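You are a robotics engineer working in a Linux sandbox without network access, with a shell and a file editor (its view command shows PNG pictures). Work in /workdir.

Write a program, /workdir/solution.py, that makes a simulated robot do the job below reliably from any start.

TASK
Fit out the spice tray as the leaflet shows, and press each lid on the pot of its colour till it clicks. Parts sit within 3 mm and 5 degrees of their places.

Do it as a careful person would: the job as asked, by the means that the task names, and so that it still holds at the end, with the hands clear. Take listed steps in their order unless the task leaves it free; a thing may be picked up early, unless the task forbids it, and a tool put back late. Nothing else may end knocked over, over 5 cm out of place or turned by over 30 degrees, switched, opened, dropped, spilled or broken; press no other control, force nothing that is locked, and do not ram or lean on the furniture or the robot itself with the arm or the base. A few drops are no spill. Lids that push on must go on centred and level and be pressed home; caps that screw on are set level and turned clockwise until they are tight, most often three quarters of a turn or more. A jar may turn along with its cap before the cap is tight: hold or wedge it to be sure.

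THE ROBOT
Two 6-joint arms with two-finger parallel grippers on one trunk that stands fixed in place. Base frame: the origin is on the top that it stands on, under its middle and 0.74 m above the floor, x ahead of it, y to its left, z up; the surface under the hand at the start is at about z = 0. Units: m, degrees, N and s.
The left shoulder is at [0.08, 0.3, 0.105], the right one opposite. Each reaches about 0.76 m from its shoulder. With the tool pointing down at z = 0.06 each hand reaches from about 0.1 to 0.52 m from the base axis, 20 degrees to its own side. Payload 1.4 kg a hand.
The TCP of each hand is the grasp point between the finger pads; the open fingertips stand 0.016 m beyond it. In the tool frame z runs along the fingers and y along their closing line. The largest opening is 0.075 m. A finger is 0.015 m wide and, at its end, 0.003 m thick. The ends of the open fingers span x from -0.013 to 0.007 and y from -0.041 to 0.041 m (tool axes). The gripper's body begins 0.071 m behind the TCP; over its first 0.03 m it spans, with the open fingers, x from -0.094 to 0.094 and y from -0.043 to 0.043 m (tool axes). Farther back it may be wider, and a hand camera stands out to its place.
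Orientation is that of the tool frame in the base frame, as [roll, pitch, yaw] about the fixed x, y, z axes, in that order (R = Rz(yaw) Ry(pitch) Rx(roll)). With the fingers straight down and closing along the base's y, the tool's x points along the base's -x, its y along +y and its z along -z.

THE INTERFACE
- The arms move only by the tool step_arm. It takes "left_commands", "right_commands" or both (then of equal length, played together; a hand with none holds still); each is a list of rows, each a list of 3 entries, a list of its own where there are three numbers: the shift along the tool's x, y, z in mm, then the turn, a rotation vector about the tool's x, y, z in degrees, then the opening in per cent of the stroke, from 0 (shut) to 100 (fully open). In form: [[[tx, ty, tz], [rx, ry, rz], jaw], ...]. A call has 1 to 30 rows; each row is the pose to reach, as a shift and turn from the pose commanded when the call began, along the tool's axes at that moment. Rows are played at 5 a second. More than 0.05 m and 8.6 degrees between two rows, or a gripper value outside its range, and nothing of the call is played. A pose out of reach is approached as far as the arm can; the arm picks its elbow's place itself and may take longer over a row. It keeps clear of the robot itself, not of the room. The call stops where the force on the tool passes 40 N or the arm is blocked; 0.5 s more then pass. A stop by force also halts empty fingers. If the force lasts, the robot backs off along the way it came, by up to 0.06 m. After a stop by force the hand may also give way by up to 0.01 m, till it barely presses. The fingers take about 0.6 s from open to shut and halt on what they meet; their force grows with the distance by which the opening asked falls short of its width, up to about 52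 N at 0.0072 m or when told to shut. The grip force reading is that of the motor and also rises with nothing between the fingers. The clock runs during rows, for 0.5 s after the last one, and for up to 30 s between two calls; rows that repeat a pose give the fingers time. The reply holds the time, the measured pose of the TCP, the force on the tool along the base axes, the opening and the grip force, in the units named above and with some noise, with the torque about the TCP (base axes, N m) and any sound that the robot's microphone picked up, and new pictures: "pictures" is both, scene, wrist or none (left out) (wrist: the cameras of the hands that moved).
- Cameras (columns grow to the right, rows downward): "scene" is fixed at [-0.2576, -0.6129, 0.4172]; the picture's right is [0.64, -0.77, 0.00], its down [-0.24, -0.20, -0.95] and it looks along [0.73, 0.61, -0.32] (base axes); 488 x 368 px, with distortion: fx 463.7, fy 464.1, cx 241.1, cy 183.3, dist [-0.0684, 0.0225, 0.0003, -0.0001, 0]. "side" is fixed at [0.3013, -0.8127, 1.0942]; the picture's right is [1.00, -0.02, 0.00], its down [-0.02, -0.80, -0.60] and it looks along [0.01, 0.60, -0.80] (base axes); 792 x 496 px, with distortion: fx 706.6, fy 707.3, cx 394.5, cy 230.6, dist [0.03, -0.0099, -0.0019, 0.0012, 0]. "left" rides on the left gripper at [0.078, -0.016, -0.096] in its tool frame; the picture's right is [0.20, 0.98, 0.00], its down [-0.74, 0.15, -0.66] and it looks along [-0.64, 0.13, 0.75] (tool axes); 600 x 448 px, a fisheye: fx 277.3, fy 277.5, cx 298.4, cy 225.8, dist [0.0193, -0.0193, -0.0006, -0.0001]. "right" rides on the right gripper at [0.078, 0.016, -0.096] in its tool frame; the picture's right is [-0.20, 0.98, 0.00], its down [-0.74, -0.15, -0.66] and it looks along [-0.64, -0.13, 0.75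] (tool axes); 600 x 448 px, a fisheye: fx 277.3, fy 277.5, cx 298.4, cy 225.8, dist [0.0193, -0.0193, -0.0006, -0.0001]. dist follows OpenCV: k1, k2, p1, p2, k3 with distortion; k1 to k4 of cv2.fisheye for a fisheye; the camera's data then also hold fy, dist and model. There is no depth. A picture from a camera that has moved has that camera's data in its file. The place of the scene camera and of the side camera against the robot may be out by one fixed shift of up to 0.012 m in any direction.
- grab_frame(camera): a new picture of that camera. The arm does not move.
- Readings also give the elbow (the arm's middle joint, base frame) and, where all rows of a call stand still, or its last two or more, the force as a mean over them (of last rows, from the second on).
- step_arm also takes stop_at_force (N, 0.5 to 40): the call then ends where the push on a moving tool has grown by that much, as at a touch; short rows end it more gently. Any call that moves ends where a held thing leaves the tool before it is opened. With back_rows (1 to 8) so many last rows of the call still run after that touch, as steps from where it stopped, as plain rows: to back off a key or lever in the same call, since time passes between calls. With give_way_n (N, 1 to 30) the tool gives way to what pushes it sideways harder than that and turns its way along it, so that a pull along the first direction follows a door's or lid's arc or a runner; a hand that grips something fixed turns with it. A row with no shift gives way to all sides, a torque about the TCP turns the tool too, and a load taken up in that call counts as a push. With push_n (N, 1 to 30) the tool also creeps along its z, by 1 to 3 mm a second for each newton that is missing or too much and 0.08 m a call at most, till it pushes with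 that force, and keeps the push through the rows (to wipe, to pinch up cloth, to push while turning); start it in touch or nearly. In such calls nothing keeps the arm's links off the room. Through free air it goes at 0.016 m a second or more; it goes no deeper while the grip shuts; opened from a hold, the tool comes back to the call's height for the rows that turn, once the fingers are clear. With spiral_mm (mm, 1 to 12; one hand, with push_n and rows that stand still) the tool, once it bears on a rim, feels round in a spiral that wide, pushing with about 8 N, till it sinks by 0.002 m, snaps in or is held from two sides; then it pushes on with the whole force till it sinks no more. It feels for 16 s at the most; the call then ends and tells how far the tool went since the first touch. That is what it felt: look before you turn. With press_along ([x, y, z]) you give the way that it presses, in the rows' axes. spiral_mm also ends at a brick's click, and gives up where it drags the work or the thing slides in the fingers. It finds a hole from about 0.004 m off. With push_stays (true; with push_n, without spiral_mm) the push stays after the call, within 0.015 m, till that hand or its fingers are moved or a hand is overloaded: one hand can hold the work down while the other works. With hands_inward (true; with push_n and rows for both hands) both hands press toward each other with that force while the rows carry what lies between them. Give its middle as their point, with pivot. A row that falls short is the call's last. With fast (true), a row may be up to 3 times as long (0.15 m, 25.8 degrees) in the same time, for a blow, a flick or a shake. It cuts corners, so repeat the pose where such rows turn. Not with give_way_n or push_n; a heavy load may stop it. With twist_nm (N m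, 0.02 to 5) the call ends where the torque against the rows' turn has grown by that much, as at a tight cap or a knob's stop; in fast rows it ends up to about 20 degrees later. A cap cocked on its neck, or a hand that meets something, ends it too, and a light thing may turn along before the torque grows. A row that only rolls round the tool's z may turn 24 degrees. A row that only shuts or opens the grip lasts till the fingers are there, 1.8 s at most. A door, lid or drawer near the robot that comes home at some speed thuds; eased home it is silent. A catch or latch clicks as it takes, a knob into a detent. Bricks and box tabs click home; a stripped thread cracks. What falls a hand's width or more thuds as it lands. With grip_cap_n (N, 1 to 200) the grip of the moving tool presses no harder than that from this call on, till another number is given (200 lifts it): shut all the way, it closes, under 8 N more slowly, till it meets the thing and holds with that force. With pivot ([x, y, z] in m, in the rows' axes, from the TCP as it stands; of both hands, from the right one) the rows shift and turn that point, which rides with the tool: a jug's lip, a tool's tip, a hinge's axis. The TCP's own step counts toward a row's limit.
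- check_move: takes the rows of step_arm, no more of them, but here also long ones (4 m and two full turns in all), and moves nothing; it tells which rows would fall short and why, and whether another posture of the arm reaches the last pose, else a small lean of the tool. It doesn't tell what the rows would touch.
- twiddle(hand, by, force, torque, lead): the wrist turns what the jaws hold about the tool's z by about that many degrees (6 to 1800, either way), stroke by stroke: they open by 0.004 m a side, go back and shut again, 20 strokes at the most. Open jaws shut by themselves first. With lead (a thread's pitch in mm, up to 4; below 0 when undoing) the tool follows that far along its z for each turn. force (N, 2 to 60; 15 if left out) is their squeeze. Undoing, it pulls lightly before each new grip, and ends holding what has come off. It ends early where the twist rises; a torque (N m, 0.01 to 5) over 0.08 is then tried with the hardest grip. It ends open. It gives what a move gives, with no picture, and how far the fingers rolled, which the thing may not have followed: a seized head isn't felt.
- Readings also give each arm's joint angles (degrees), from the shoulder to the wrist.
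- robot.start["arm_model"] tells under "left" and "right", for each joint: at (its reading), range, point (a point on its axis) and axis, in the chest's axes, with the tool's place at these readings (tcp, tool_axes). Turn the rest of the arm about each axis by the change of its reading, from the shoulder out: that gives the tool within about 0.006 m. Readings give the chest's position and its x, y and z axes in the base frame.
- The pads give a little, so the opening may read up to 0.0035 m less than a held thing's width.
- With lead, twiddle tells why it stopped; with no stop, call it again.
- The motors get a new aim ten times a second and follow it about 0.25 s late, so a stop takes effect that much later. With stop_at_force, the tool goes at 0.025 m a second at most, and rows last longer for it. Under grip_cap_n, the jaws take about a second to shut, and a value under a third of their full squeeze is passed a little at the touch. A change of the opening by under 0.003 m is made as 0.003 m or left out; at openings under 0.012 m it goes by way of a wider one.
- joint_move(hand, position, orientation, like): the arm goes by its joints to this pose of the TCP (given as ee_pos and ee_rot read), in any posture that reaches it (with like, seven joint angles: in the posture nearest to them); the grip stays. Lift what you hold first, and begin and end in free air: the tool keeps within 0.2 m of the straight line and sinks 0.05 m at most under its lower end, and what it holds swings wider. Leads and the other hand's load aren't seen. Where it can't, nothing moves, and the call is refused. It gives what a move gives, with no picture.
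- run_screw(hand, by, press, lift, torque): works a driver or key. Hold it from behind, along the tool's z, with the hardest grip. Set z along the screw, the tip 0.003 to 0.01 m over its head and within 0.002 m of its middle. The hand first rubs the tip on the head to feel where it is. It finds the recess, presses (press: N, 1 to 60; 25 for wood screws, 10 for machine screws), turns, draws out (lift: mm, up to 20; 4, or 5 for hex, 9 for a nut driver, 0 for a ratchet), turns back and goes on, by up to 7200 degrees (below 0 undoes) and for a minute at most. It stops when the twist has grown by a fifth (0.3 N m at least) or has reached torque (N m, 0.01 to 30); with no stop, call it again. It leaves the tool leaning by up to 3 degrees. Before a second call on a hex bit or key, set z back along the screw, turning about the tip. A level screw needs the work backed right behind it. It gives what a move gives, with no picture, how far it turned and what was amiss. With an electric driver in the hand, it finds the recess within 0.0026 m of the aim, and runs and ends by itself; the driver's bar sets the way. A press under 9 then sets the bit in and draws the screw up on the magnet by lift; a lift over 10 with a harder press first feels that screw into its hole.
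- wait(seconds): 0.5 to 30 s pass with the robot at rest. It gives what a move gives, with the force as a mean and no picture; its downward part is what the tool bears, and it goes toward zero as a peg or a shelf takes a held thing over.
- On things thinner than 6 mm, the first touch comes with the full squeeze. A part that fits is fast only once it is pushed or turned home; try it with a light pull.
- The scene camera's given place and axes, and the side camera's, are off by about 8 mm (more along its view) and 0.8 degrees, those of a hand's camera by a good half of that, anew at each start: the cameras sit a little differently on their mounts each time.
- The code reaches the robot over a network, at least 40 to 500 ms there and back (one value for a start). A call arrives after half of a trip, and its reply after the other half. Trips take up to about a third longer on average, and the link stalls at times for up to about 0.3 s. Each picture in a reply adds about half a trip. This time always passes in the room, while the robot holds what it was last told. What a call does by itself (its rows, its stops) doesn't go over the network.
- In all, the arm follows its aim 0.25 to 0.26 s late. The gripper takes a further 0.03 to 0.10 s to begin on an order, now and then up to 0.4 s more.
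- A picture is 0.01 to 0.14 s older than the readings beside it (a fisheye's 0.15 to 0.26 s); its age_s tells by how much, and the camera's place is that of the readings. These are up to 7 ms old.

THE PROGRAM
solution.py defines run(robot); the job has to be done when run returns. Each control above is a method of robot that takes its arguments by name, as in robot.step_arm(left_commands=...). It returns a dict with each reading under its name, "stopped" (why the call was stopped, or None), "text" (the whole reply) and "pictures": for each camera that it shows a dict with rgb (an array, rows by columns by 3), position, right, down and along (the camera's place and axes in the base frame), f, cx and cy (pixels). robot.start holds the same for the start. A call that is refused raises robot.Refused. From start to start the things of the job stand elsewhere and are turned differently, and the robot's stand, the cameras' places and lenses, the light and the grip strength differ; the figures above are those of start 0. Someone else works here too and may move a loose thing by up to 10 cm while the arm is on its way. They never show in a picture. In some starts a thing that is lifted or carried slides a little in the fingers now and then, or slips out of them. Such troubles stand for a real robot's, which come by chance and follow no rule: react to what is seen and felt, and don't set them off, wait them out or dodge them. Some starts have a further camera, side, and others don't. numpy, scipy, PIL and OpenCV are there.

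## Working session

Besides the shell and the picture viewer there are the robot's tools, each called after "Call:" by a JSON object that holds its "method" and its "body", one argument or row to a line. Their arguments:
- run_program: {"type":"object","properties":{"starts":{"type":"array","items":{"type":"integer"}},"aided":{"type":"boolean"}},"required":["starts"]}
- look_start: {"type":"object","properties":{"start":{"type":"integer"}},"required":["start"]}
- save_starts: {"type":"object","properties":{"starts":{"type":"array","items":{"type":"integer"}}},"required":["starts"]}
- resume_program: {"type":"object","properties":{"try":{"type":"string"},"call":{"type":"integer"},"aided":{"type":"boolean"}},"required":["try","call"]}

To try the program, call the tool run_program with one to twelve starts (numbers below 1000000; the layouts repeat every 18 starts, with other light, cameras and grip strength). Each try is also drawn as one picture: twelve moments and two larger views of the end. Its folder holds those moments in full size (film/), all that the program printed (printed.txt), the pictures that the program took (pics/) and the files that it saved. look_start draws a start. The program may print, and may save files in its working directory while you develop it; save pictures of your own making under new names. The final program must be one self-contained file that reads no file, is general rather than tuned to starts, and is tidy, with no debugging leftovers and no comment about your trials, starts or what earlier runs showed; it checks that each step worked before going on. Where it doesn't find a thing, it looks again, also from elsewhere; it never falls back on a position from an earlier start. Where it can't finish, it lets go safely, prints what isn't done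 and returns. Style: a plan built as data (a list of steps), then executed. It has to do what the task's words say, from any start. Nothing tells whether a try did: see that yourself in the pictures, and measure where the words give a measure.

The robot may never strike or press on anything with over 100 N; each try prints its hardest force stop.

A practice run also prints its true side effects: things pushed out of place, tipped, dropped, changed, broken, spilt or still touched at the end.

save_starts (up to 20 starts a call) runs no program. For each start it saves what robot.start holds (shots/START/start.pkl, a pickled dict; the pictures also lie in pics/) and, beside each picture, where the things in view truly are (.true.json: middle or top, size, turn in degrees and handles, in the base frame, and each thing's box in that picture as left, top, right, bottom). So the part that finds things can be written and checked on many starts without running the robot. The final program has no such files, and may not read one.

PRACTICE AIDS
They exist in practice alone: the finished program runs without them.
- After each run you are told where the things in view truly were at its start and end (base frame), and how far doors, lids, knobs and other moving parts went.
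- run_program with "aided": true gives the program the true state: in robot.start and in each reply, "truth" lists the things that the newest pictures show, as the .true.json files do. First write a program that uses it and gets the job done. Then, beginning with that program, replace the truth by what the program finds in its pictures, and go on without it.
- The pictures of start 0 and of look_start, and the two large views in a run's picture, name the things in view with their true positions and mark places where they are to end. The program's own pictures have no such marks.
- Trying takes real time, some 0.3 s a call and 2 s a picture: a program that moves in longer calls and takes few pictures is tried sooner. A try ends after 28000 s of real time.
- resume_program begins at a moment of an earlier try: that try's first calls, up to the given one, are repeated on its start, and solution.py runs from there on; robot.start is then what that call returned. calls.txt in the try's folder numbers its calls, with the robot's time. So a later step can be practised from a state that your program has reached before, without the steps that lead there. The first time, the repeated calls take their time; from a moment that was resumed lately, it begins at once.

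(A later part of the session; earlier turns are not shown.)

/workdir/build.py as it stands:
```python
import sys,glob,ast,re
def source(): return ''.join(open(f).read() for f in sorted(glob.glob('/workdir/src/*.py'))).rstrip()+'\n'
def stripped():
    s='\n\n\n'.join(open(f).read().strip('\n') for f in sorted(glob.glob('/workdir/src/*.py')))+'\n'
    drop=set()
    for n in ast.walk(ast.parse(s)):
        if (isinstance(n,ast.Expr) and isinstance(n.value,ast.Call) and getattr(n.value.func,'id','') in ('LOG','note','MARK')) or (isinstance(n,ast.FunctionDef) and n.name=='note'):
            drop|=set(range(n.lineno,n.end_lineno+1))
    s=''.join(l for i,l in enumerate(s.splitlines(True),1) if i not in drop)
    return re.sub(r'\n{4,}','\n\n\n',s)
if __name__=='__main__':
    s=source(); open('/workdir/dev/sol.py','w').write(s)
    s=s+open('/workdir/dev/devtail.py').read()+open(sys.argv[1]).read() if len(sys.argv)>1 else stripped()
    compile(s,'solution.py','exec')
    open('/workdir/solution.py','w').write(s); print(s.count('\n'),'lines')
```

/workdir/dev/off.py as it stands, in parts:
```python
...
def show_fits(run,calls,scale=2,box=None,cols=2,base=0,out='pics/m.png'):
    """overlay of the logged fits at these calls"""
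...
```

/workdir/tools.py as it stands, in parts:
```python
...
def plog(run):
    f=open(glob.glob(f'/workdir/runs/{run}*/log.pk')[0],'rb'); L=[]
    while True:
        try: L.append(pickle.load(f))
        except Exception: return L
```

```bash
cd /workdir && cat > /tmp/v1.py <<'E'
import sys; sys.path.insert(0,'/workdir/dev')
from off import *
show_fits('044_start121',[536,537,541,544,576,620],scale=4,box=(215,75,365,225),cols=3,out='pics/m2.png')
show_fits('044_start119',[232,233,245,246],scale=2,box=(100,0,500,300),cols=2)
L=plog('044_start119')
for i in (231,232,233,234,244,245,246,247):
    n,kw,r=L[i]; print(i,n,len(kw.get('left_commands',[])),r['clock'],r['left_ee_pos'],r['left_ee_rot'],r['left_joint angles'],r['left_contact_force'],[p.get('age_s') for p in (r['pictures'] or {}).values()])
E
python /tmp/v1.py; awk '/\[257 /{f=1} /checkpoint s14/{f=0} f{print}' runs/044_start119/dev.txt | grep -v "load " | cut -c1-130 | head -50
```

```text
231 step_arm 4 425.7 [0.3415, 0.2012, 0.0797] [-177.4, 21.3, 169.7] [18.5, -3.6, 0.0, 118.6, 43.5, 90.4, 7.6] [0.9, -0.1, -0.4] [0.24]
232 step_arm 13 429.1 [0.3763, -0.1152, 0.1295] [-179.7, 26.4, 124.4] [52.4, 48.1, 0.0, 36.5, 69.1, 88.3, -2.9] [-3.1, 3.4, -2.0] [0.234]
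233 step_arm 5 431.4 [0.3895, -0.1278, 0.1231] [-179.4, 27.2, 124.5] [52.0, 56.9, 0.0, 21.6, 74.3, 87.8, -3.1] [-2.6, 2.0, -1.0] [0.217]
234 step_arm 2 436.8 [0.3895, -0.1271, 0.1224] [-179.2, 27.1, 124.6] [51.9, 56.9, 0.0, 21.8, 74.3, 87.6, -3.2] [-2.7, 2.7, -1.3] []
244 step_arm 19 463.7 [0.3871, -0.116, 0.124] [-179.4, 26.8, 125.3] [51.4, 50.1, 0.0, 34.1, 69.0, 88.0, -2.9] [-0.8, 1.6, -1.2] [0.229]
245 step_arm 4 465.5 [0.3883, -0.128, 0.1111] [-179.6, 26.3, 124.5] [52.2, 55.5, 0.0, 26.9, 71.3, 88.1, -2.9] [-2.4, 2.9, -1.5] [0.247]
246 step_arm 4 469.0 [0.3814, -0.1206, 0.1024] [-179.8, 26.7, 124.4] [52.3, 47.4, 0.0, 44.2, 61.7, 88.3, -2.9] [2.0, -2.7, 0.6] [0.231]
247 step_arm 2 473.2 [0.381, -0.1202, 0.1031] [-179.9, 26.7, 124.4] [52.4, 47.1, 0.0, 44.5, 61.7, 88.4, -2.9] [-0.8, 0.4, 0.4] []
[257 t500] tray tray l moved [ 0.4 -0.3  1.7  0.1 -0.1  0.4] z 0.9 tilt 0.0 [0.81]
[257 t500] measure [ 2.44  6.   41.06  0.2  -0.78  0.46] F [-0.7  1.  -0.2]
[258 t502] tray tray l moved [  5.9 -20.7   0.2  -0.3  -0.4  -0.7] z 1.1 tilt 0.5 [0.51]
[258 t502] measure [-20.57   8.1   31.27  -0.18   0.22   0.37] F [-2.1  2.3 -1.7]
[258 t502] placed green pot l moved [ 5.7  4.2  0.  -0.   0.  -0. ] z 9.6 tilt 0.6 [0.36]
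[259 t508] tray tray l moved [-5.2 18.5  0.8  0.2  0.3  0.4] z 1.9 tilt 0.2 [0.71]
[259 t508] measure [16.93 -6.51  5.94 -0.19  1.26 -0.19] F [ 1.9 -2.2  0.8]
[262 t514] tray tray l moved [-0.7  3.6 -1.4 -0.1  0.1  0.2] z 0.5 tilt 0.2 [0.82]
[262 t514] measure [ 2.84 -1.19  9.53  0.28 -0.11 -0.02] F [-0.5  0.2  0.9]
[265 t518] tray tray l moved [-0.2 -0.2 -0.1 -0.1  0.  -0.1] z 0.4 tilt 0.3 [0.74]
[265 t518] measure [-0.09  0.81  7.74  0.42  0.19  0.13] F [-1.   0.3 -0.9]
[266 t520] press 2 [-0.7  0.7  2.6] False [-1.14  0.42 -5.26  0.37 -0.32  0.29]
[267 t521] tray tray l moved [-0.3  0.4 -1.   0.   0.1  0. ] z -0.6 tilt 0.2 [0.73]
[267 t521] measure [-0.3   0.62  6.38 -0.11 -0.32 -0.34] F [-0.8  1.4  2.3]
[269 t525] tray tray l moved [ 1.5 -3.8  4.  -0.  -0.4  0. ] z 3.4 tilt 0.4 [0.72]
[269 t525] measure [-4.5   0.33 24.26 -0.45  0.49 -0.06] F [ 0.3 -0.2 -0.2]
[269 t525] placed green pot l moved [-5.7 -4.3  0.  -0.  -0.   0. ] z 11.8 tilt 0.4 [0.58]
[270 t528] tray tray l moved [-6.6  7.9 -9.   1.1  1.1 -0.1] z -5.6 tilt 1.2 [0.79]
[270 t528] measure [11.25  1.29 33.82  0.11 -2.44  0.07] F [ 1.7 -1.7  1.1]
[275 t536] tray tray l moved [ 4.5 -4.2  5.6 -1.2 -0.7 -0.1] z 0.1 tilt 0.3 [0.83]
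[275 t536] measure [-4.71 -0.55  1.34  0.22  1.12  0.09] F [-0.3  0.3  0.6]
[281 t542] tray tray l moved [ 0.3 -0.   0.6  0.2 -0.2  0.2] z 0.7 tilt 0.1 [0.84]
[281 t542] measure [-0.62 -0.22  8.34 -0.28  0.05 -0.1 ] F [-0.2  0.6 -0.6]
[282 t544] press 2 [-1.2  0.9  0.7] False [-0.82  1.   -3.9   0.01 -0.29 -0.09]
[283 t545] tray tray l moved [-0.1  0.1 -0.8 -0.   0.1  0.1] z -0.2 tilt 0.1 [0.74]
[283 t545] measure [-0.53  0.59  4.33 -0.22 -0.45 -0.18] F [-1.1  0.8  1.3]
[285 t548] tray tray l moved [ 3.5 -5.7  6.4 -0.6 -0.5 -0.1] z 6.3 tilt 0.9 [0.71]
[285 t548] measure [-5.27  0.5  25.59 -0.25 -0.11 -0.04] F [-2.3  2.6 -0.9]
[285 t548] placed green pot l moved [-2.5  1.2 -0.  -0.  -0.   0. ] z 15.2 tilt 0.9 [0.66]
[286 t554] tray tray l moved [-3.3  4.8 -5.7  0.6  0.5  0.1] z 0.5 tilt 0.1 [0.7]
[286 t554] measure [ 4.07 -1.28 18.25  0.11  0.25 -0.11] F [ 0.  -0.3  0.1]
[291 t560] tray tray l moved [ 1.   1.2  0.3 -0.1 -0.  -0. ] z 0.8 tilt 0.2 [0.8]
[291 t560] measure [ 0.47 -0.75  7.94 -0.03  0.1   0.25] F [ 0.7 -1.1  0.8]
[292 t562] press 2 [ 0.8 -1.1  2.6] False [ 1.35  0.08 -1.47  0.18  0.14 -0.22]
[293 t563] tray tray l moved [-0.4 -0.2 -1.1 -0.1  0.  -0.1] z -0.3 tilt 0.3 [0.82]
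[293 t563] measure [-1.33 -1.05  1.49 -0.15  0.22  0.23] F [-0.1 -0.2  2.5]
[294 t567] press 21 [-0.1 -0.6 19.5] True [ 7.06 -2.16  5.09  0.45  1.53 -0.14]
[295 t570] press 2 [-0.9  1.4 -0.3] False [ 2.96  0.45 -0.12  0.18  0.54 -0.05]
[296 t572] tray tray l moved [-0.3  0.4  0.3  0.1 -0.1  0. ] z -0.0 tilt 0.2 [0.8]
[296 t572] placed green lid l moved [ 0.1 -0.1 -0.  -0.   0.  -0. ] z 45.1 tilt 0.2 [0.66]
[296 t572] MISS green lid [-3.62 -2.14  0.  ] [-0.9  0.7  0.6]
[302 t578] press 2 [-0.1  1.1  1.1] False [ 0.28 -0.67  0.6  -0.36  0.31  0.1 ]
[303 t580] tray tray l moved [-1.4 -1.2 -0.3  0.   0.  -0. ] z -0.4 tilt 0.2 [0.81]
[303 t580] placed green lid l moved [-0.2  0.2 -0.   0.   0.  -0. ] z 44.8 tilt 0.1 [0.76]
[303 t580] MISS green lid [-1.25  0.84  0.  ] [-1.4  1.1  1.5]
[309 t586] press 2 [-1.7  1.7  0.1] False [ 0.78  0.15 -0.42 -0.18 -0.19  0.1 ]
[310 t587] tray tray l moved [ 0.2  0.   0.2 -0.1  0.1 -0.1] z -0.2 tilt 0.2 [0.83]
[310 t587] placed green lid l moved [-0.  0. -0.  0.  0. -0.] z 45.0 tilt 0.2 [0.76]
[310 t587] MISS green lid [-0.72 -0.22  0.  ] [-0.4  1.1  2.2]
[313 t590] checkpoint s13
```

View /workdir/pics/m.png

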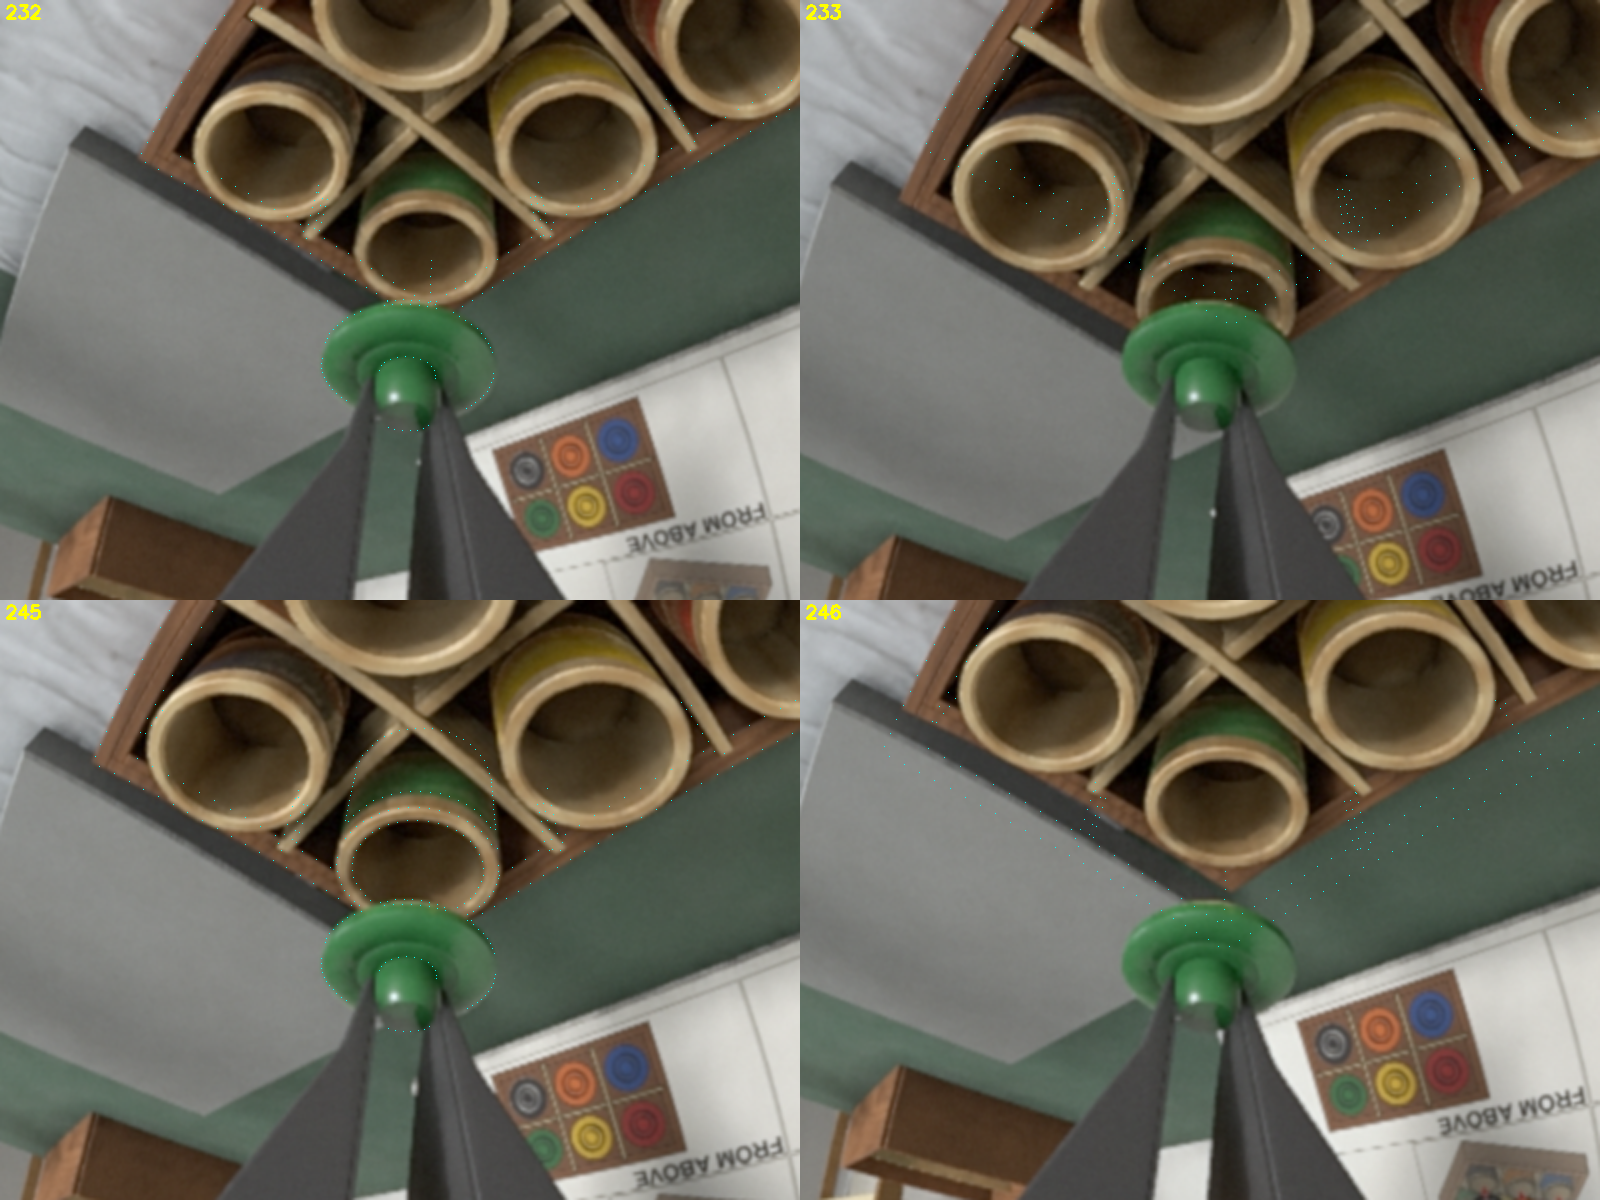

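View /workdir/pics/m2.png

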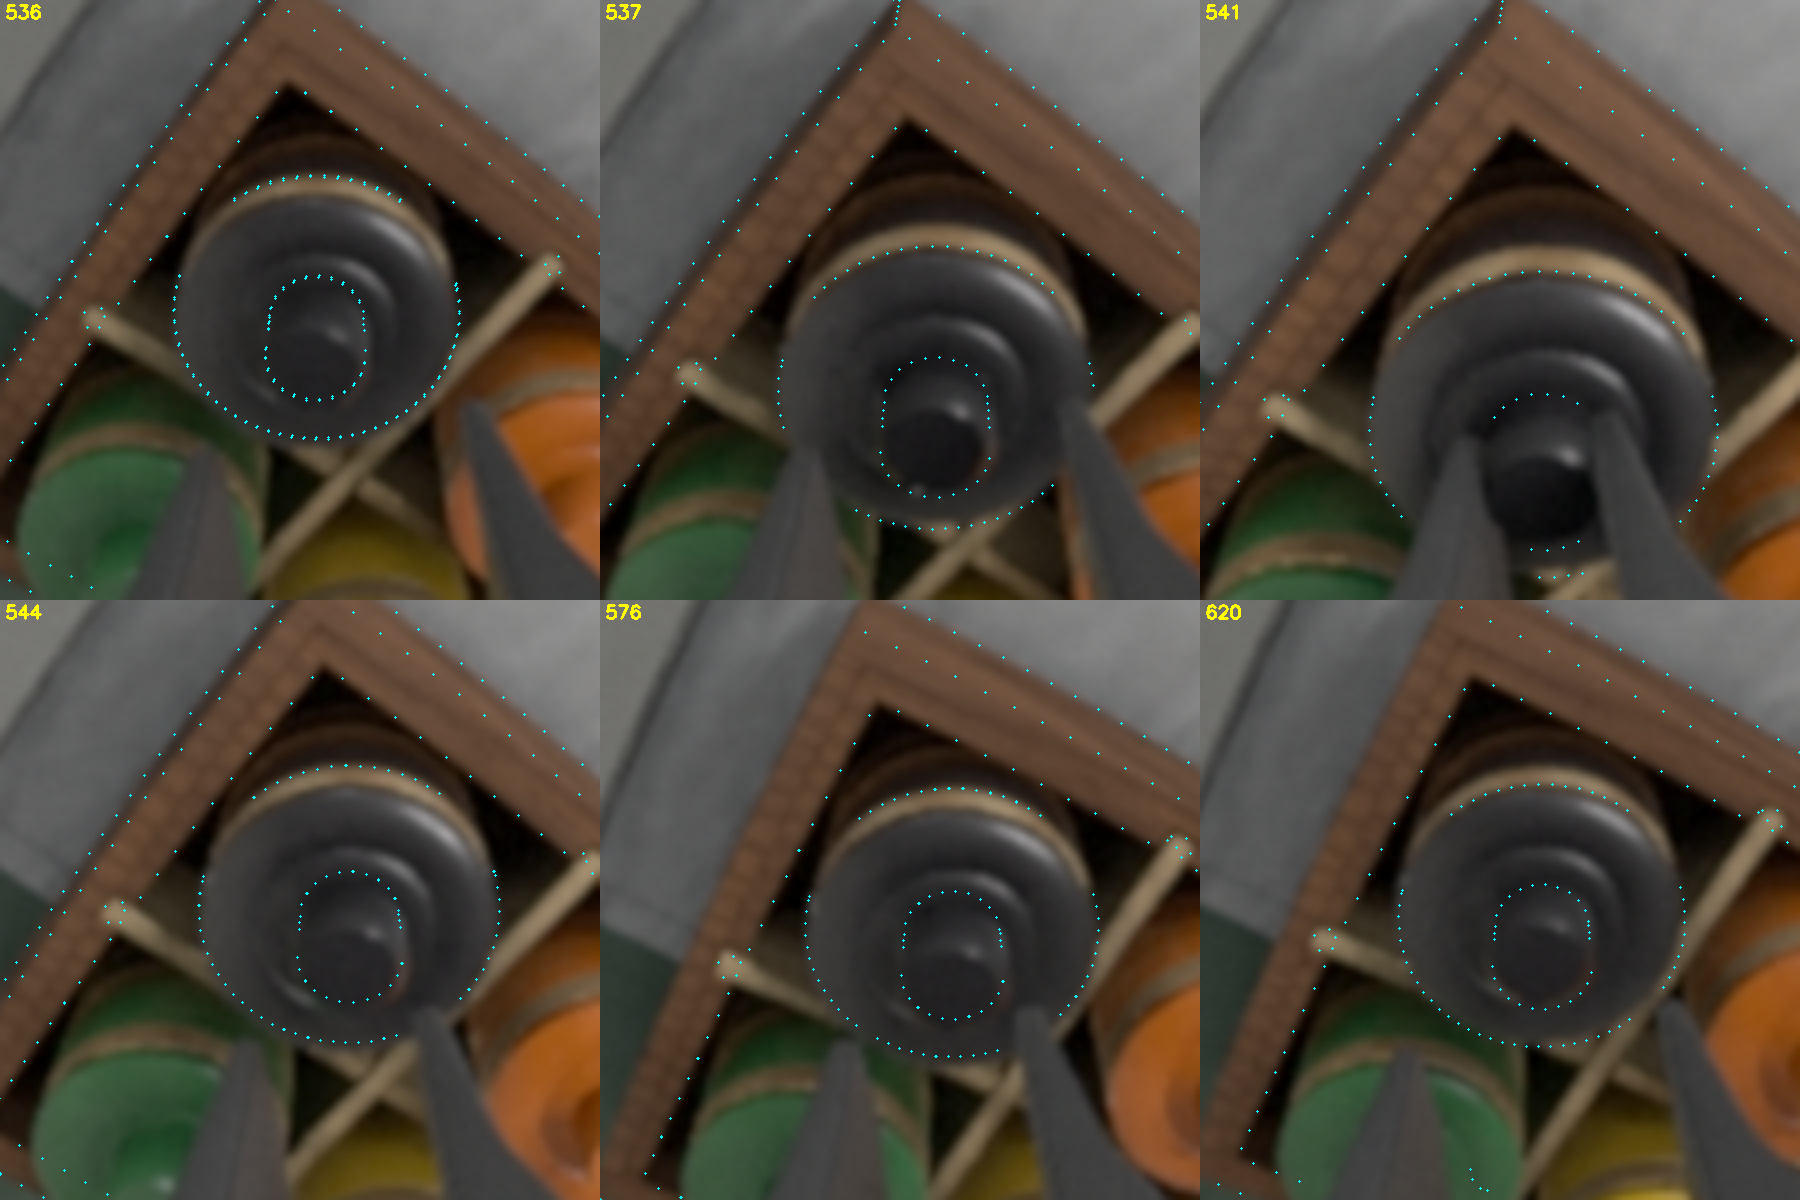

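```bash
cd /workdir; wc -l src/*; cat src/i_skills.py
```

```text
   191 src/a_geometry.py
   243 src/b_shapes.py
   235 src/c_vision.py
   232 src/d_search.py
   234 src/e_arm.py
    51 src/f_calibration.py
   252 src/g_planning.py
   282 src/h_bench.py
   492 src/i_skills.py
    51 src/j_plan.py
  2263 total
# ---------------------------------------------------------------- moving parts

DIRECT_COST = 12        # the cost above which a part is first stood up on a free spot


def lift(arm):
    """Raise the hand straight up, or else back it off along its fingers; return the view."""
    pose = shift(HOVER * Z) @ arm.pose
    if arm.margin(pose) < 0:
        pose = arm.pose @ shift(-HOVER * Z)
    return arm.go(pose, look=True)


def approach(bench, grasp):
    """Bring the open hand to just short of a grasp; return the view from there."""
    return bench.travel(grasp.arm, grasp.pose @ grasp.hold @ shift(-HOVER * Z), grasp.opening)


def grip(bench, part, grasp, view):
    """Go on to shut the fingers on a part, steering by the camera."""
    arm, pose = grasp.arm, grasp.pose
    for height in (15 * MM, 0):
        if not bench.confirm(part, view):
            raise Setback(f"the {part.name} is not where it was")
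        pose = nearest_spin(part, part.pose, pose)
        change = to_step(inverse(grasp.pose) @ pose)
        if norm(change[:3]) > 18 * MM or norm(change[3:]) > 12 * DEG:
            raise Setback(f"the {part.name} lies otherwise than it seemed")
        if height:
            view = arm.go(pose @ grasp.hold @ shift(-height * Z), look=True)
    arm.settle(pose @ grasp.hold, 1.5 * MM, PINCH)
    if distance_between(arm.pose, pose @ grasp.hold) > 7 * MM:
        raise Setback(f"the hand does not get to the {part.name}")
    if by_edges(part, grasp.width):
        press(arm, pose @ grasp.hold, 3, 0.1)
    part.merit = 0
    shut(part, grasp, pose)


def shut(part, grasp, pose):
    """Shut the fingers on a part that is at a pose."""
    arm = grasp.arm
    arm.load, arm.grip, arm.span = part, between_pads(part, inverse(arm.pose) @ pose), grasp.width
    arm.squeeze(0)
    LOG("grasp miss", md(to_step(arm.grip @ grasp.hold)), "width", arm.width, arm.read("grip_force"))
    if not arm.holds():
        release(arm)
        raise Setback(f"the fingers missed the {part.name}")


def by_edges(part, width):
    return not part.round and width > 10 * MM


def take(bench, part, grasp):
    """Pick a part up; return the arm that holds it."""
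    part.tried.append((grasp.pose @ grasp.hold, 8))
    grip(bench, part, grasp, approach(bench, grasp))
    if not bench.confirm_load(lift(grasp.arm)):
        raise Setback(f"the {part.name} is not in the hand")
    return grasp.arm


def release(arm):
    arm.squeeze(release_width(max(arm.span, arm.width)))
    arm.load.pose = arm.pose @ arm.grip
    arm.load = None


def surroundings(bench, part):
    """The things that the hand has to come close to in the tray, and all the others."""
    close = [bench.tray] + [other for other in bench.parts if other.placed and not other.round]
    return close, bench.known(part, *close)


def goals_of(bench, step):
    poses = bench.tray.pose @ step.place @ spins(step.part, 36)
    return poses, np.zeros(len(poses))


def set_aside(bench, arm):
    """Put the held part down on a free spot, as nearly upright as the hold allows."""
    part, others = arm.load, bench.known(arm.load)
    goals = resting_goals(bench.arms, part, others)
    (cost,), (goal,) = best_puts(arm, part, inverse(arm.grip)[None], arm.span, goals, [], others)
    LOG("aside", cost, origin(goal) / MM, tilt_of(goal) / DEG)
    if cost == np.inf:
        raise Setback(f"there is no way to put the {part.name} down")
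    view = bench.travel(arm, shift(HOVER * Z) @ goal @ inverse(arm.grip))
    if not bench.confirm_load(view) and not arm.holds():
        raise Setback(f"the {part.name} has slipped")
    arm.go(goal @ inverse(arm.grip), pace=0.3)
    arm.go(arm.loaded(arm.target, -1.5 * Z, part.centre), gain=0, pace=0.3)
    release(arm)
    arm.go(arm.pose @ shift(-HOVER * Z), opening=STROKE)
    part.merit = 0 if part.round else SURE


def shove(bench, part):
    """Push a part that is hemmed in out into the open; tell whether there was a way to."""
    cost, pose, way, arm = min(((*best_shove(arm, part, bench.known(part)), arm) for arm in bench.arms),
                               key=lambda plan: plan[0])
    LOG("shove", arm.side, cost, origin(pose) / MM, way / MM)
    if cost < np.inf:
        bench.travel(arm, shift(HOVER * Z) @ pose, 0)
        arm.settle(pose, 2 * MM, FINGERTIP)
        part.pose, part.merit = shift(way / 2) @ part.pose, 0
        arm.go(shift(way) @ pose, pace=0.15)
        lift(arm)
    return cost < np.inf


def hand_over(bench, giver):
    """Pass a divider that is held by its edges to the other hand; return that arm."""
    part, taker = giver.load, bench.fellow(giver)
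    grasp = best_handover(giver, taker)
    LOG("handover", grasp.cost, origin(grasp.pose) / MM)
    if grasp.cost == np.inf:
        raise Setback(f"the {part.name} cannot be handed over")
    if not bench.confirm_load(bench.travel(giver, grasp.pose @ inverse(giver.grip))):
        raise Setback(f"the {part.name} has slipped")
    tool = part.pose @ grasp.hold
    route = route_to(taker, tool @ shift(-2 * HOVER * Z), grasp.opening, bench.known(part))
    try:
        taker.follow(route, grasp.opening)
        taker.settle(tool @ shift(-HOVER * Z), 1 * MM, PINCH)
        taker.settle(tool, 1.5 * MM, PINCH)
        shut(part, grasp, part.pose)
        release(giver)
        giver.go(giver.pose @ shift(-2 * HOVER * Z), pace=0.5)
    finally:
        view = taker.go(taker.pose @ shift(-HOVER * Z), look=True, pace=0.5)
    if not bench.confirm_load(view):
        raise Setback(f"the {part.name} is not in the hand")
    return taker


def fetch(bench, step):
    """Get a part into a hand that can bring it to its place; stand it elsewhere first if need be."""
    part = step.part
    for _ in range(4):
        if part.merit < SURE:
            bench.find(part)
        close, others = surroundings(bench, part)
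        grasp = bench.choose_grasp(part, goals_of(bench, step), close, others, True, limit=DIRECT_COST)
        LOG("plan", part.name, grasp and (grasp.arm.side, round(grasp.cost, 1)))
        if grasp:
            return take(bench, part, grasp)
        task = part, resting_goals(bench.arms, part, close + others), [], close + others, False
        detour = bench.choose_grasp(*task)
        if not detour and part.round and part.tried and shove(bench, part):
            continue
        detour = detour or bench.choose_grasp(*task, 8 * MM)
        LOG("detour", part.name, detour and (detour.arm.side, round(detour.cost, 1), detour.width, detour.opening))
        if not detour:
            break
        arm = take(bench, part, detour)
        if by_edges(part, arm.span):
            return arm
        set_aside(bench, arm)
    part.merit = 0
    raise Setback(f"the {part.name} cannot be grasped")


def bring(bench, step):
    """Hold a part over its place; return the arm and the place, turned as suits the hold."""
    arm = next((arm for arm in bench.arms if arm.load is step.part), None) or fetch(bench, step)
    if by_edges(step.part, arm.span):
        arm = hand_over(bench, arm)
    (cost,), (goal,) = best_puts(arm, step.part, inverse(arm.grip)[None], arm.span,
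                                 goals_of(bench, step), *surroundings(bench, step.part))
    LOG("put", cost)
    if cost == np.inf:
        set_aside(bench, arm)
        raise Setback(f"the {step.part.name} is not held as it has to be")
    place = inverse(bench.tray.pose) @ goal
    measure(bench, bench.travel(arm, shift((HOVER + 5 * MM) * Z) @ goal @ inverse(arm.grip)), place)
    return arm, place


def check_tray(bench, view):
    if not bench.confirm_tray(view):
        raise Setback("the tray is not where it was")


def measure(bench, view, place):
    """The pose of the held part against its place, from views that show both."""
    check_tray(bench, view)
    if not bench.confirm_load(view, *[bench.testimony()] if bench.witness else []):
        raise Setback(f"the {view.arm.load.name} has slipped")
    miss = inverse(bench.tray.pose @ place) @ view.arm.load.pose
    LOG("measure", md(to_step(miss)), "F", view.arm.read("contact_force"))
    return miss


def over(bench, arm, place, height):
    """The tool's pose that has the held part at a height over its place."""
    return bench.tray.pose @ place @ shift(height * Z) @ inverse(arm.grip)


def steer(bench, arm, place, height):
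    """Move the held part to a height over its place; return the view from there."""
    view = arm.go(over(bench, arm, place, height), look=True, pace=0.3)
    measure(bench, view, place)
    return view


def align(bench, arm, place, height, tolerance):
    """Hold the part still at a height over its place, as the camera shows it."""
    for _ in range(4):
        arm.settle(over(bench, arm, place, height), 0.7 * tolerance, origin(arm.grip))
        miss = origin(measure(bench, arm.look(), place)) - height * Z
        if norm(miss * [1, 1, 0.5]) < tolerance:
            break


def press(arm, pose, force, pace=0.2):
    """Push the held part straight down with a force; the pose is the tool's where it comes to bear."""
    arm.go(arm.loaded(pose, -force * Z, origin(pose @ shift(PINCH))), gain=0, pace=pace)
    LOG("press", force, arm.read("contact_force"), "snap" in arm.reply["text"], md(to_step(inverse(pose) @ arm.pose)))


def leave(bench, arm, place):
    """Let the held part go at its place, and return the view from above it."""
    part = arm.load
    arm.ease()
    release(arm)
    view = lift(arm)
    part.pose = bench.tray.pose @ place
    return view


def miss_of(bench, part, view, place):
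    """How far a part that stands in the tray is from its place, in the tray's axes."""
    check_tray(bench, view)
    part.pose = bench.tray.pose @ beside(bench, part, place)
    if not bench.confirm_placed(part, view):
        raise Setback(f"the {part.name} is not seen in its place")
    miss = origin(beside(bench, part, place) - place)
    LOG("MISS", part.name, miss / MM, view.arm.read("contact_force"))
    return miss


def beside(bench, part, place):
    """A place in the tray, shifted level to where a part is."""
    return shift(origin(inverse(bench.tray.pose) @ part.pose - place) * [1, 1, 0]) @ place


# ---------------------------------------------------------------- dividers

CREEP = 0.03
RIM = TRAY_TOP - TRAY_FLOOR
FLUSH = 2.2 * MM        # how far an end of a divider may stand proud


def ends_of(divider):
    """The lower corners of a divider: the one near the hand's camera, and the far one."""
    return divider.corners[:, 0].max() * np.array([-X, X])


def thread(bench, arm, place):
    """Slide the held divider's far end into its groove, then swing the near end into its own."""
    ends = ends_of(arm.load)
    sink = 0            # how much lower to aim (mm), as friction in the joints holds the hand up

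    def slanted(ahead, far, near, sway=0.0, swing=0.0):
        """The tool's pose with the lower corners so far over the rim (all in mm)."""
        corner = shift(ends[1] + RIM * Z + np.array([ahead, sway, far - min(sink, 12)]) * MM)
        angles = np.arcsin(np.array([-swing, near - far]) * MM / norm(2 * ends[1]))
        return (bench.tray.pose @ place @ corner @ turn(Z, angles[0]) @ turn(Y, angles[1])
                @ shift(ends[0]) @ inverse(arm.grip))

    def move(*poses, gain=0.0, pace=2 * CREEP):
        """Move, and return how far the near and the far corner are from their grooves' mouths (mm)."""
        miss = measure(bench, arm.go(*poses, look=True, gain=gain, pace=pace), place)
        near, far = (carry(miss, ends) - ends - RIM * Z) / MM
        far[0] -= far[2] * miss[0, 2]
        LOG("CORNERS near", near, "far", far)
        return near, far

    near, far = move(slanted(-10, 8, 28), gain=1, pace=0.3)
    sway, swing = 7, 0
    for _ in range(18):
        if far[2] > -2 or far[0] > 2.5:         # the far end is not down inside the tray
            swing = sink = 0
            arm.go(shift(8 * MM * Z) @ arm.target, slanted(-10, 8, 28), gain=0, pace=0.3)
            near, far = move(slanted(-10, -7, 15), gain=1, pace=0.3)
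        elif far[0] < -5.5:                     # it has not reached the wall
            near, far = move(slanted(2, -7, 15), gain=0.7)
        elif far[0] < -2:                       # it bears on the wall beside the groove
            sway = min(sway + 3, 22)
            near, far = move(slanted(2, -7, 15, -np.sign(far[1]) * sway), slanted(2, -7, 15), pace=CREEP)
        elif near[2] > 7:                       # it is in, and the near end is still high
            near, far = move(slanted(5, -8, 3), pace=0.3)
            sink += 4 * (near[2] > 7)
        elif near[2] > -2.5:                    # the near end hovers over the rim or bears on it
            swing = np.clip(swing - near[1] - 3 * np.sign(near[1]) * (near[2] < 1), -10, 10)
            near, far = move(slanted(5, -13, -5, 0, swing))
            sink += 3 * (near[2] > 1.5)
        else:
            arm.go(slanted(0, -12, -12), gain=0, pace=0.1)
            return
    raise Setback(f"the {arm.load.name} does not find its grooves")


def slot(bench, step):
    """Set a divider into its grooves and slide it down."""
    if step.part.placed:
        return
    arm, place = bring(bench, step)
    bench.post_witness(arm, bench.tray.pose @ place)
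    thread(bench, arm, place)
    step.part.placed = True
    for force in (2, 3, 5):
        press(arm, over(bench, arm, place, 0), force, 0.1)
        if carry(measure(bench, arm.look(), place), ends_of(step.part))[:, 2].max() < FLUSH:
            break
        arm.go(*scattered(arm.target, 8 * MM)[::-1], gain=0, pace=0.2)
    leave(bench, arm, place)


def poke(bench, part, spot):
    """Press with shut fingers on a part's upper edge, at a pose given in the tray's frame."""
    tools = (spot @ spins(part, 2)[:, None] @ turn(Y, np.arange(-30, 31, 10) * DEG)
             @ FINGERS_DOWN @ shift(-FINGERTIP)).reshape(1, -1, 4, 4)
    plans = [(arm, *best_poses(arm, bench.tray.pose @ shift(4 * MM * Z) @ tools, HOVER * Z, 0,
                               *surroundings(bench, part))) for arm in bench.arms]
    arm, _, (choice,) = min(plans, key=score_of)
    tool = tools[0, choice]
    check_tray(bench, bench.travel(arm, bench.tray.pose @ shift(HOVER * Z) @ tool, 0))
    arm.settle(bench.tray.pose @ shift(5 * MM * Z) @ tool, 1 * MM, FINGERTIP)
    press(arm, bench.tray.pose @ tool, 8, 0.1)
    arm.ease()
    lift(arm)
    return arm


def tamp(bench, step):
    """See from the side that a divider is fully down, and press on its higher end till it is."""
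    part, worker = step.part, bench.arms[0]
    for _ in range(8):
        home = bench.tray.pose @ step.place
        if not bench.witness:
            bench.park(worker)
            bench.post_witness(worker, home)
        pose, support = refit([bench.testimony()], part, home @ shift(np.outer((0, 5, 12, 20), MM * Z)),
                              (0.3, 0.1, 4, 0.1, 3, 0.1), bench.known(part), home)
        heights = carry(inverse(home) @ pose, ends_of(part))[:, 2]
        LOG("HEIGHTS", heights / MM, support)
        if support < 0.3:
            raise Setback(f"the {part.name} is not seen in its grooves")
        if heights.max() < FLUSH:
            part.pose = home
            return
        share = np.clip((heights[1] - heights[0]) / (4 * MM), -0.6, 0.6)
        spot = pose @ shift(share * ends_of(part)[1] + RIM * Z)
        worker = poke(bench, part, inverse(bench.tray.pose) @ spot)
    raise Setback(f"the {part.name} does not go fully down")


# ---------------------------------------------------------------- pots and lids

PLAY = 5.8 * MM         # how far from the middle of its cell a pot can stand
# Where to try a lid, from its seeming seat.  The camera judges worst along its line of sight, x.
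NUDGES = np.array([(0.5, 0, 0), (3, 0, 0), (1.5, 2, 0), (1.5, -2, 0), (-2.5, 0, 0), (5, 0, 0)]) * MM
ASIDE = shift(15 * MM * X)      # where a held lid leaves the camera a view of its pot


def inspect(bench, step):
    """Look from several sides whether a pot that was let go stands in its cell."""
    pot = step.part
    pot.pose = bench.tray.pose @ beside(bench, pot, step.place)
    views = bench.look_at(bench.nearest_arm(pot.centre), pot.centre, 0.18)
    if not any(bench.confirm_tray(view) and bench.confirm_placed(pot, view) for view in views):
        pot.placed = False
        raise Setback(f"the {pot.name} does not stand in its cell")


def stand(bench, step):
    """Lower a pot into the middle of its cell."""
    pot = step.part
    if pot.placed:
        return inspect(bench, step)
    arm, place = bring(bench, step)
    align(bench, arm, place, RIM + 4 * MM, 1.5 * MM)
    arm.settle(over(bench, arm, place, 3 * MM), 1 * MM, origin(arm.grip), gain=0)
    if distance_between(arm.pose, over(bench, arm, place, 3 * MM)) > 10 * MM:
        raise Setback(f"the {pot.name} is caught on the rim of its cell")
    pot.placed = True
    arm.go(shift(-4 * MM * Z) @ arm.target, gain=0, pace=0.2)
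    miss_of(bench, pot, leave(bench, arm, place), place)


def recentre(bench, arm, place, home):
    """Shift a pot, held by its lid, till it stands in the middle of its cell's floor."""
    lid = arm.load
    for _ in range(5):
        press(arm, home, 2)
        view = arm.look()
        if not 1.1 * MM < norm(miss_of(bench, lid, view, place)) < PLAY:
            break
        arm.grip = inverse(view.tool) @ lid.pose
        arm.ease()
        arm.settle(over(bench, arm, place, 2 * MM), 0.8 * MM, origin(arm.grip), gain=0)
        home = shift(-2 * MM * Z) @ arm.target


def clicks(bench, arm, pot, home):
    """Press the held lid home; it is fast if it is heard to click or the pot comes up with it."""
    for force in (21, 26):
        press(arm, home, force)
        if "snap" in arm.reply["text"]:
            return True
    view = arm.go(home, shift(12 * MM * Z) @ home, look=True, gain=0, pace=0.3)
    measure(bench, view, np.eye(4))
    hanging, standing = (
        refit([view], pot, [pose], (1, 1, 1, 1, 1, 1), bench.known(pot))[1]
        for pose in (arm.load.pose @ shift((PLUG_DEPTH - POT_HEIGHT) * Z), pot.pose))
    arm.go(home, gain=0, pace=0.2)
    return hanging > standing


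def cap(bench, step):
    """Set a lid on its pot and press it till it clicks; as long as it lands on the rim, try beside."""
    lid, pot = step.part, step.base
    if lid.placed:
        return
    arm, place = bring(bench, step)
    for nudge in NUDGES:
        bench.confirm_placed(pot, steer(bench, arm, place @ ASIDE, 30 * MM))
        seat = beside(bench, pot, place) @ shift(nudge)
        steer(bench, arm, seat, 16 * MM)
        align(bench, arm, seat, PLUG_DEPTH + 3 * MM, 1.2 * MM)
        home = shift(-(PLUG_DEPTH + 3 * MM) * Z) @ arm.target
        press(arm, home, 2, 0.1)
        if -5 * MM < measure(bench, arm.look(), seat)[2, 3] < 3.2 * MM and clicks(bench, arm, pot, home):
            break
        arm.go(shift(16 * MM * Z) @ home, gain=0, pace=0.3)
    else:
        raise Setback(f"the {lid.name} does not go on its pot")
    lid.placed, pot.pose = True, bench.tray.pose @ shift((PLUG_DEPTH - POT_HEIGHT) * Z) @ place
    recentre(bench, arm, place, home)
    leave(bench, arm, place)


def trim(bench, step):
    """See that a capped pot stands in the middle of its cell, and shift it there if it does not."""
    lid = step.part
    grasp = bench.choose_grasp(lid, goals_of(bench, step), *surroundings(bench, lid), True)
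    if not grasp:
        raise Setback(f"the {lid.name} cannot be reached")
    arm, view = grasp.arm, approach(bench, grasp)
    place = nearest_spin(lid, step.place, inverse(bench.tray.pose) @ grasp.pose)
    for tolerance in (1.4 * MM, 1.8 * MM, 2.2 * MM):
        if norm(miss_of(bench, lid, view, place)) < tolerance:
            return
        grip(bench, lid, grasp, view)
        recentre(bench, arm, place, arm.target)
        view = leave(bench, arm, place)
    raise Setback(f"the {step.base.name} is not in the middle of its cell")


# ---------------------------------------------------------------- setbacks

def recover(bench, afresh):
    """Get the hands up and clear, note a part that has left them as lost, and see to the tray.

    Afresh, a held part is put down, so that it is taken with a new hold.
    """
    bench.witness = None
    for arm in bench.arms:
        arm.ease()
        if arm.load:
            arm.squeeze(0)
            arm.load.dropped = arm.width < 1.5 * MM
            if arm.load.dropped or arm.load.placed:
                release(arm)
        view = lift(arm) if origin(arm.pose)[2] < 0.1 else arm.look()
        if arm.load and (not bench.confirm_load(view) or afresh):
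            set_aside(bench, arm)
    if bench.tray.pose is not None and bench.tray.merit < TRAY_SEEN:
        bench.find_tray()


def withdraw(bench):
    """Put down what the hands still hold, and park them."""
    for arm in bench.arms:
        if arm.load:
            set_aside(bench, arm)
        bench.park(arm)
```

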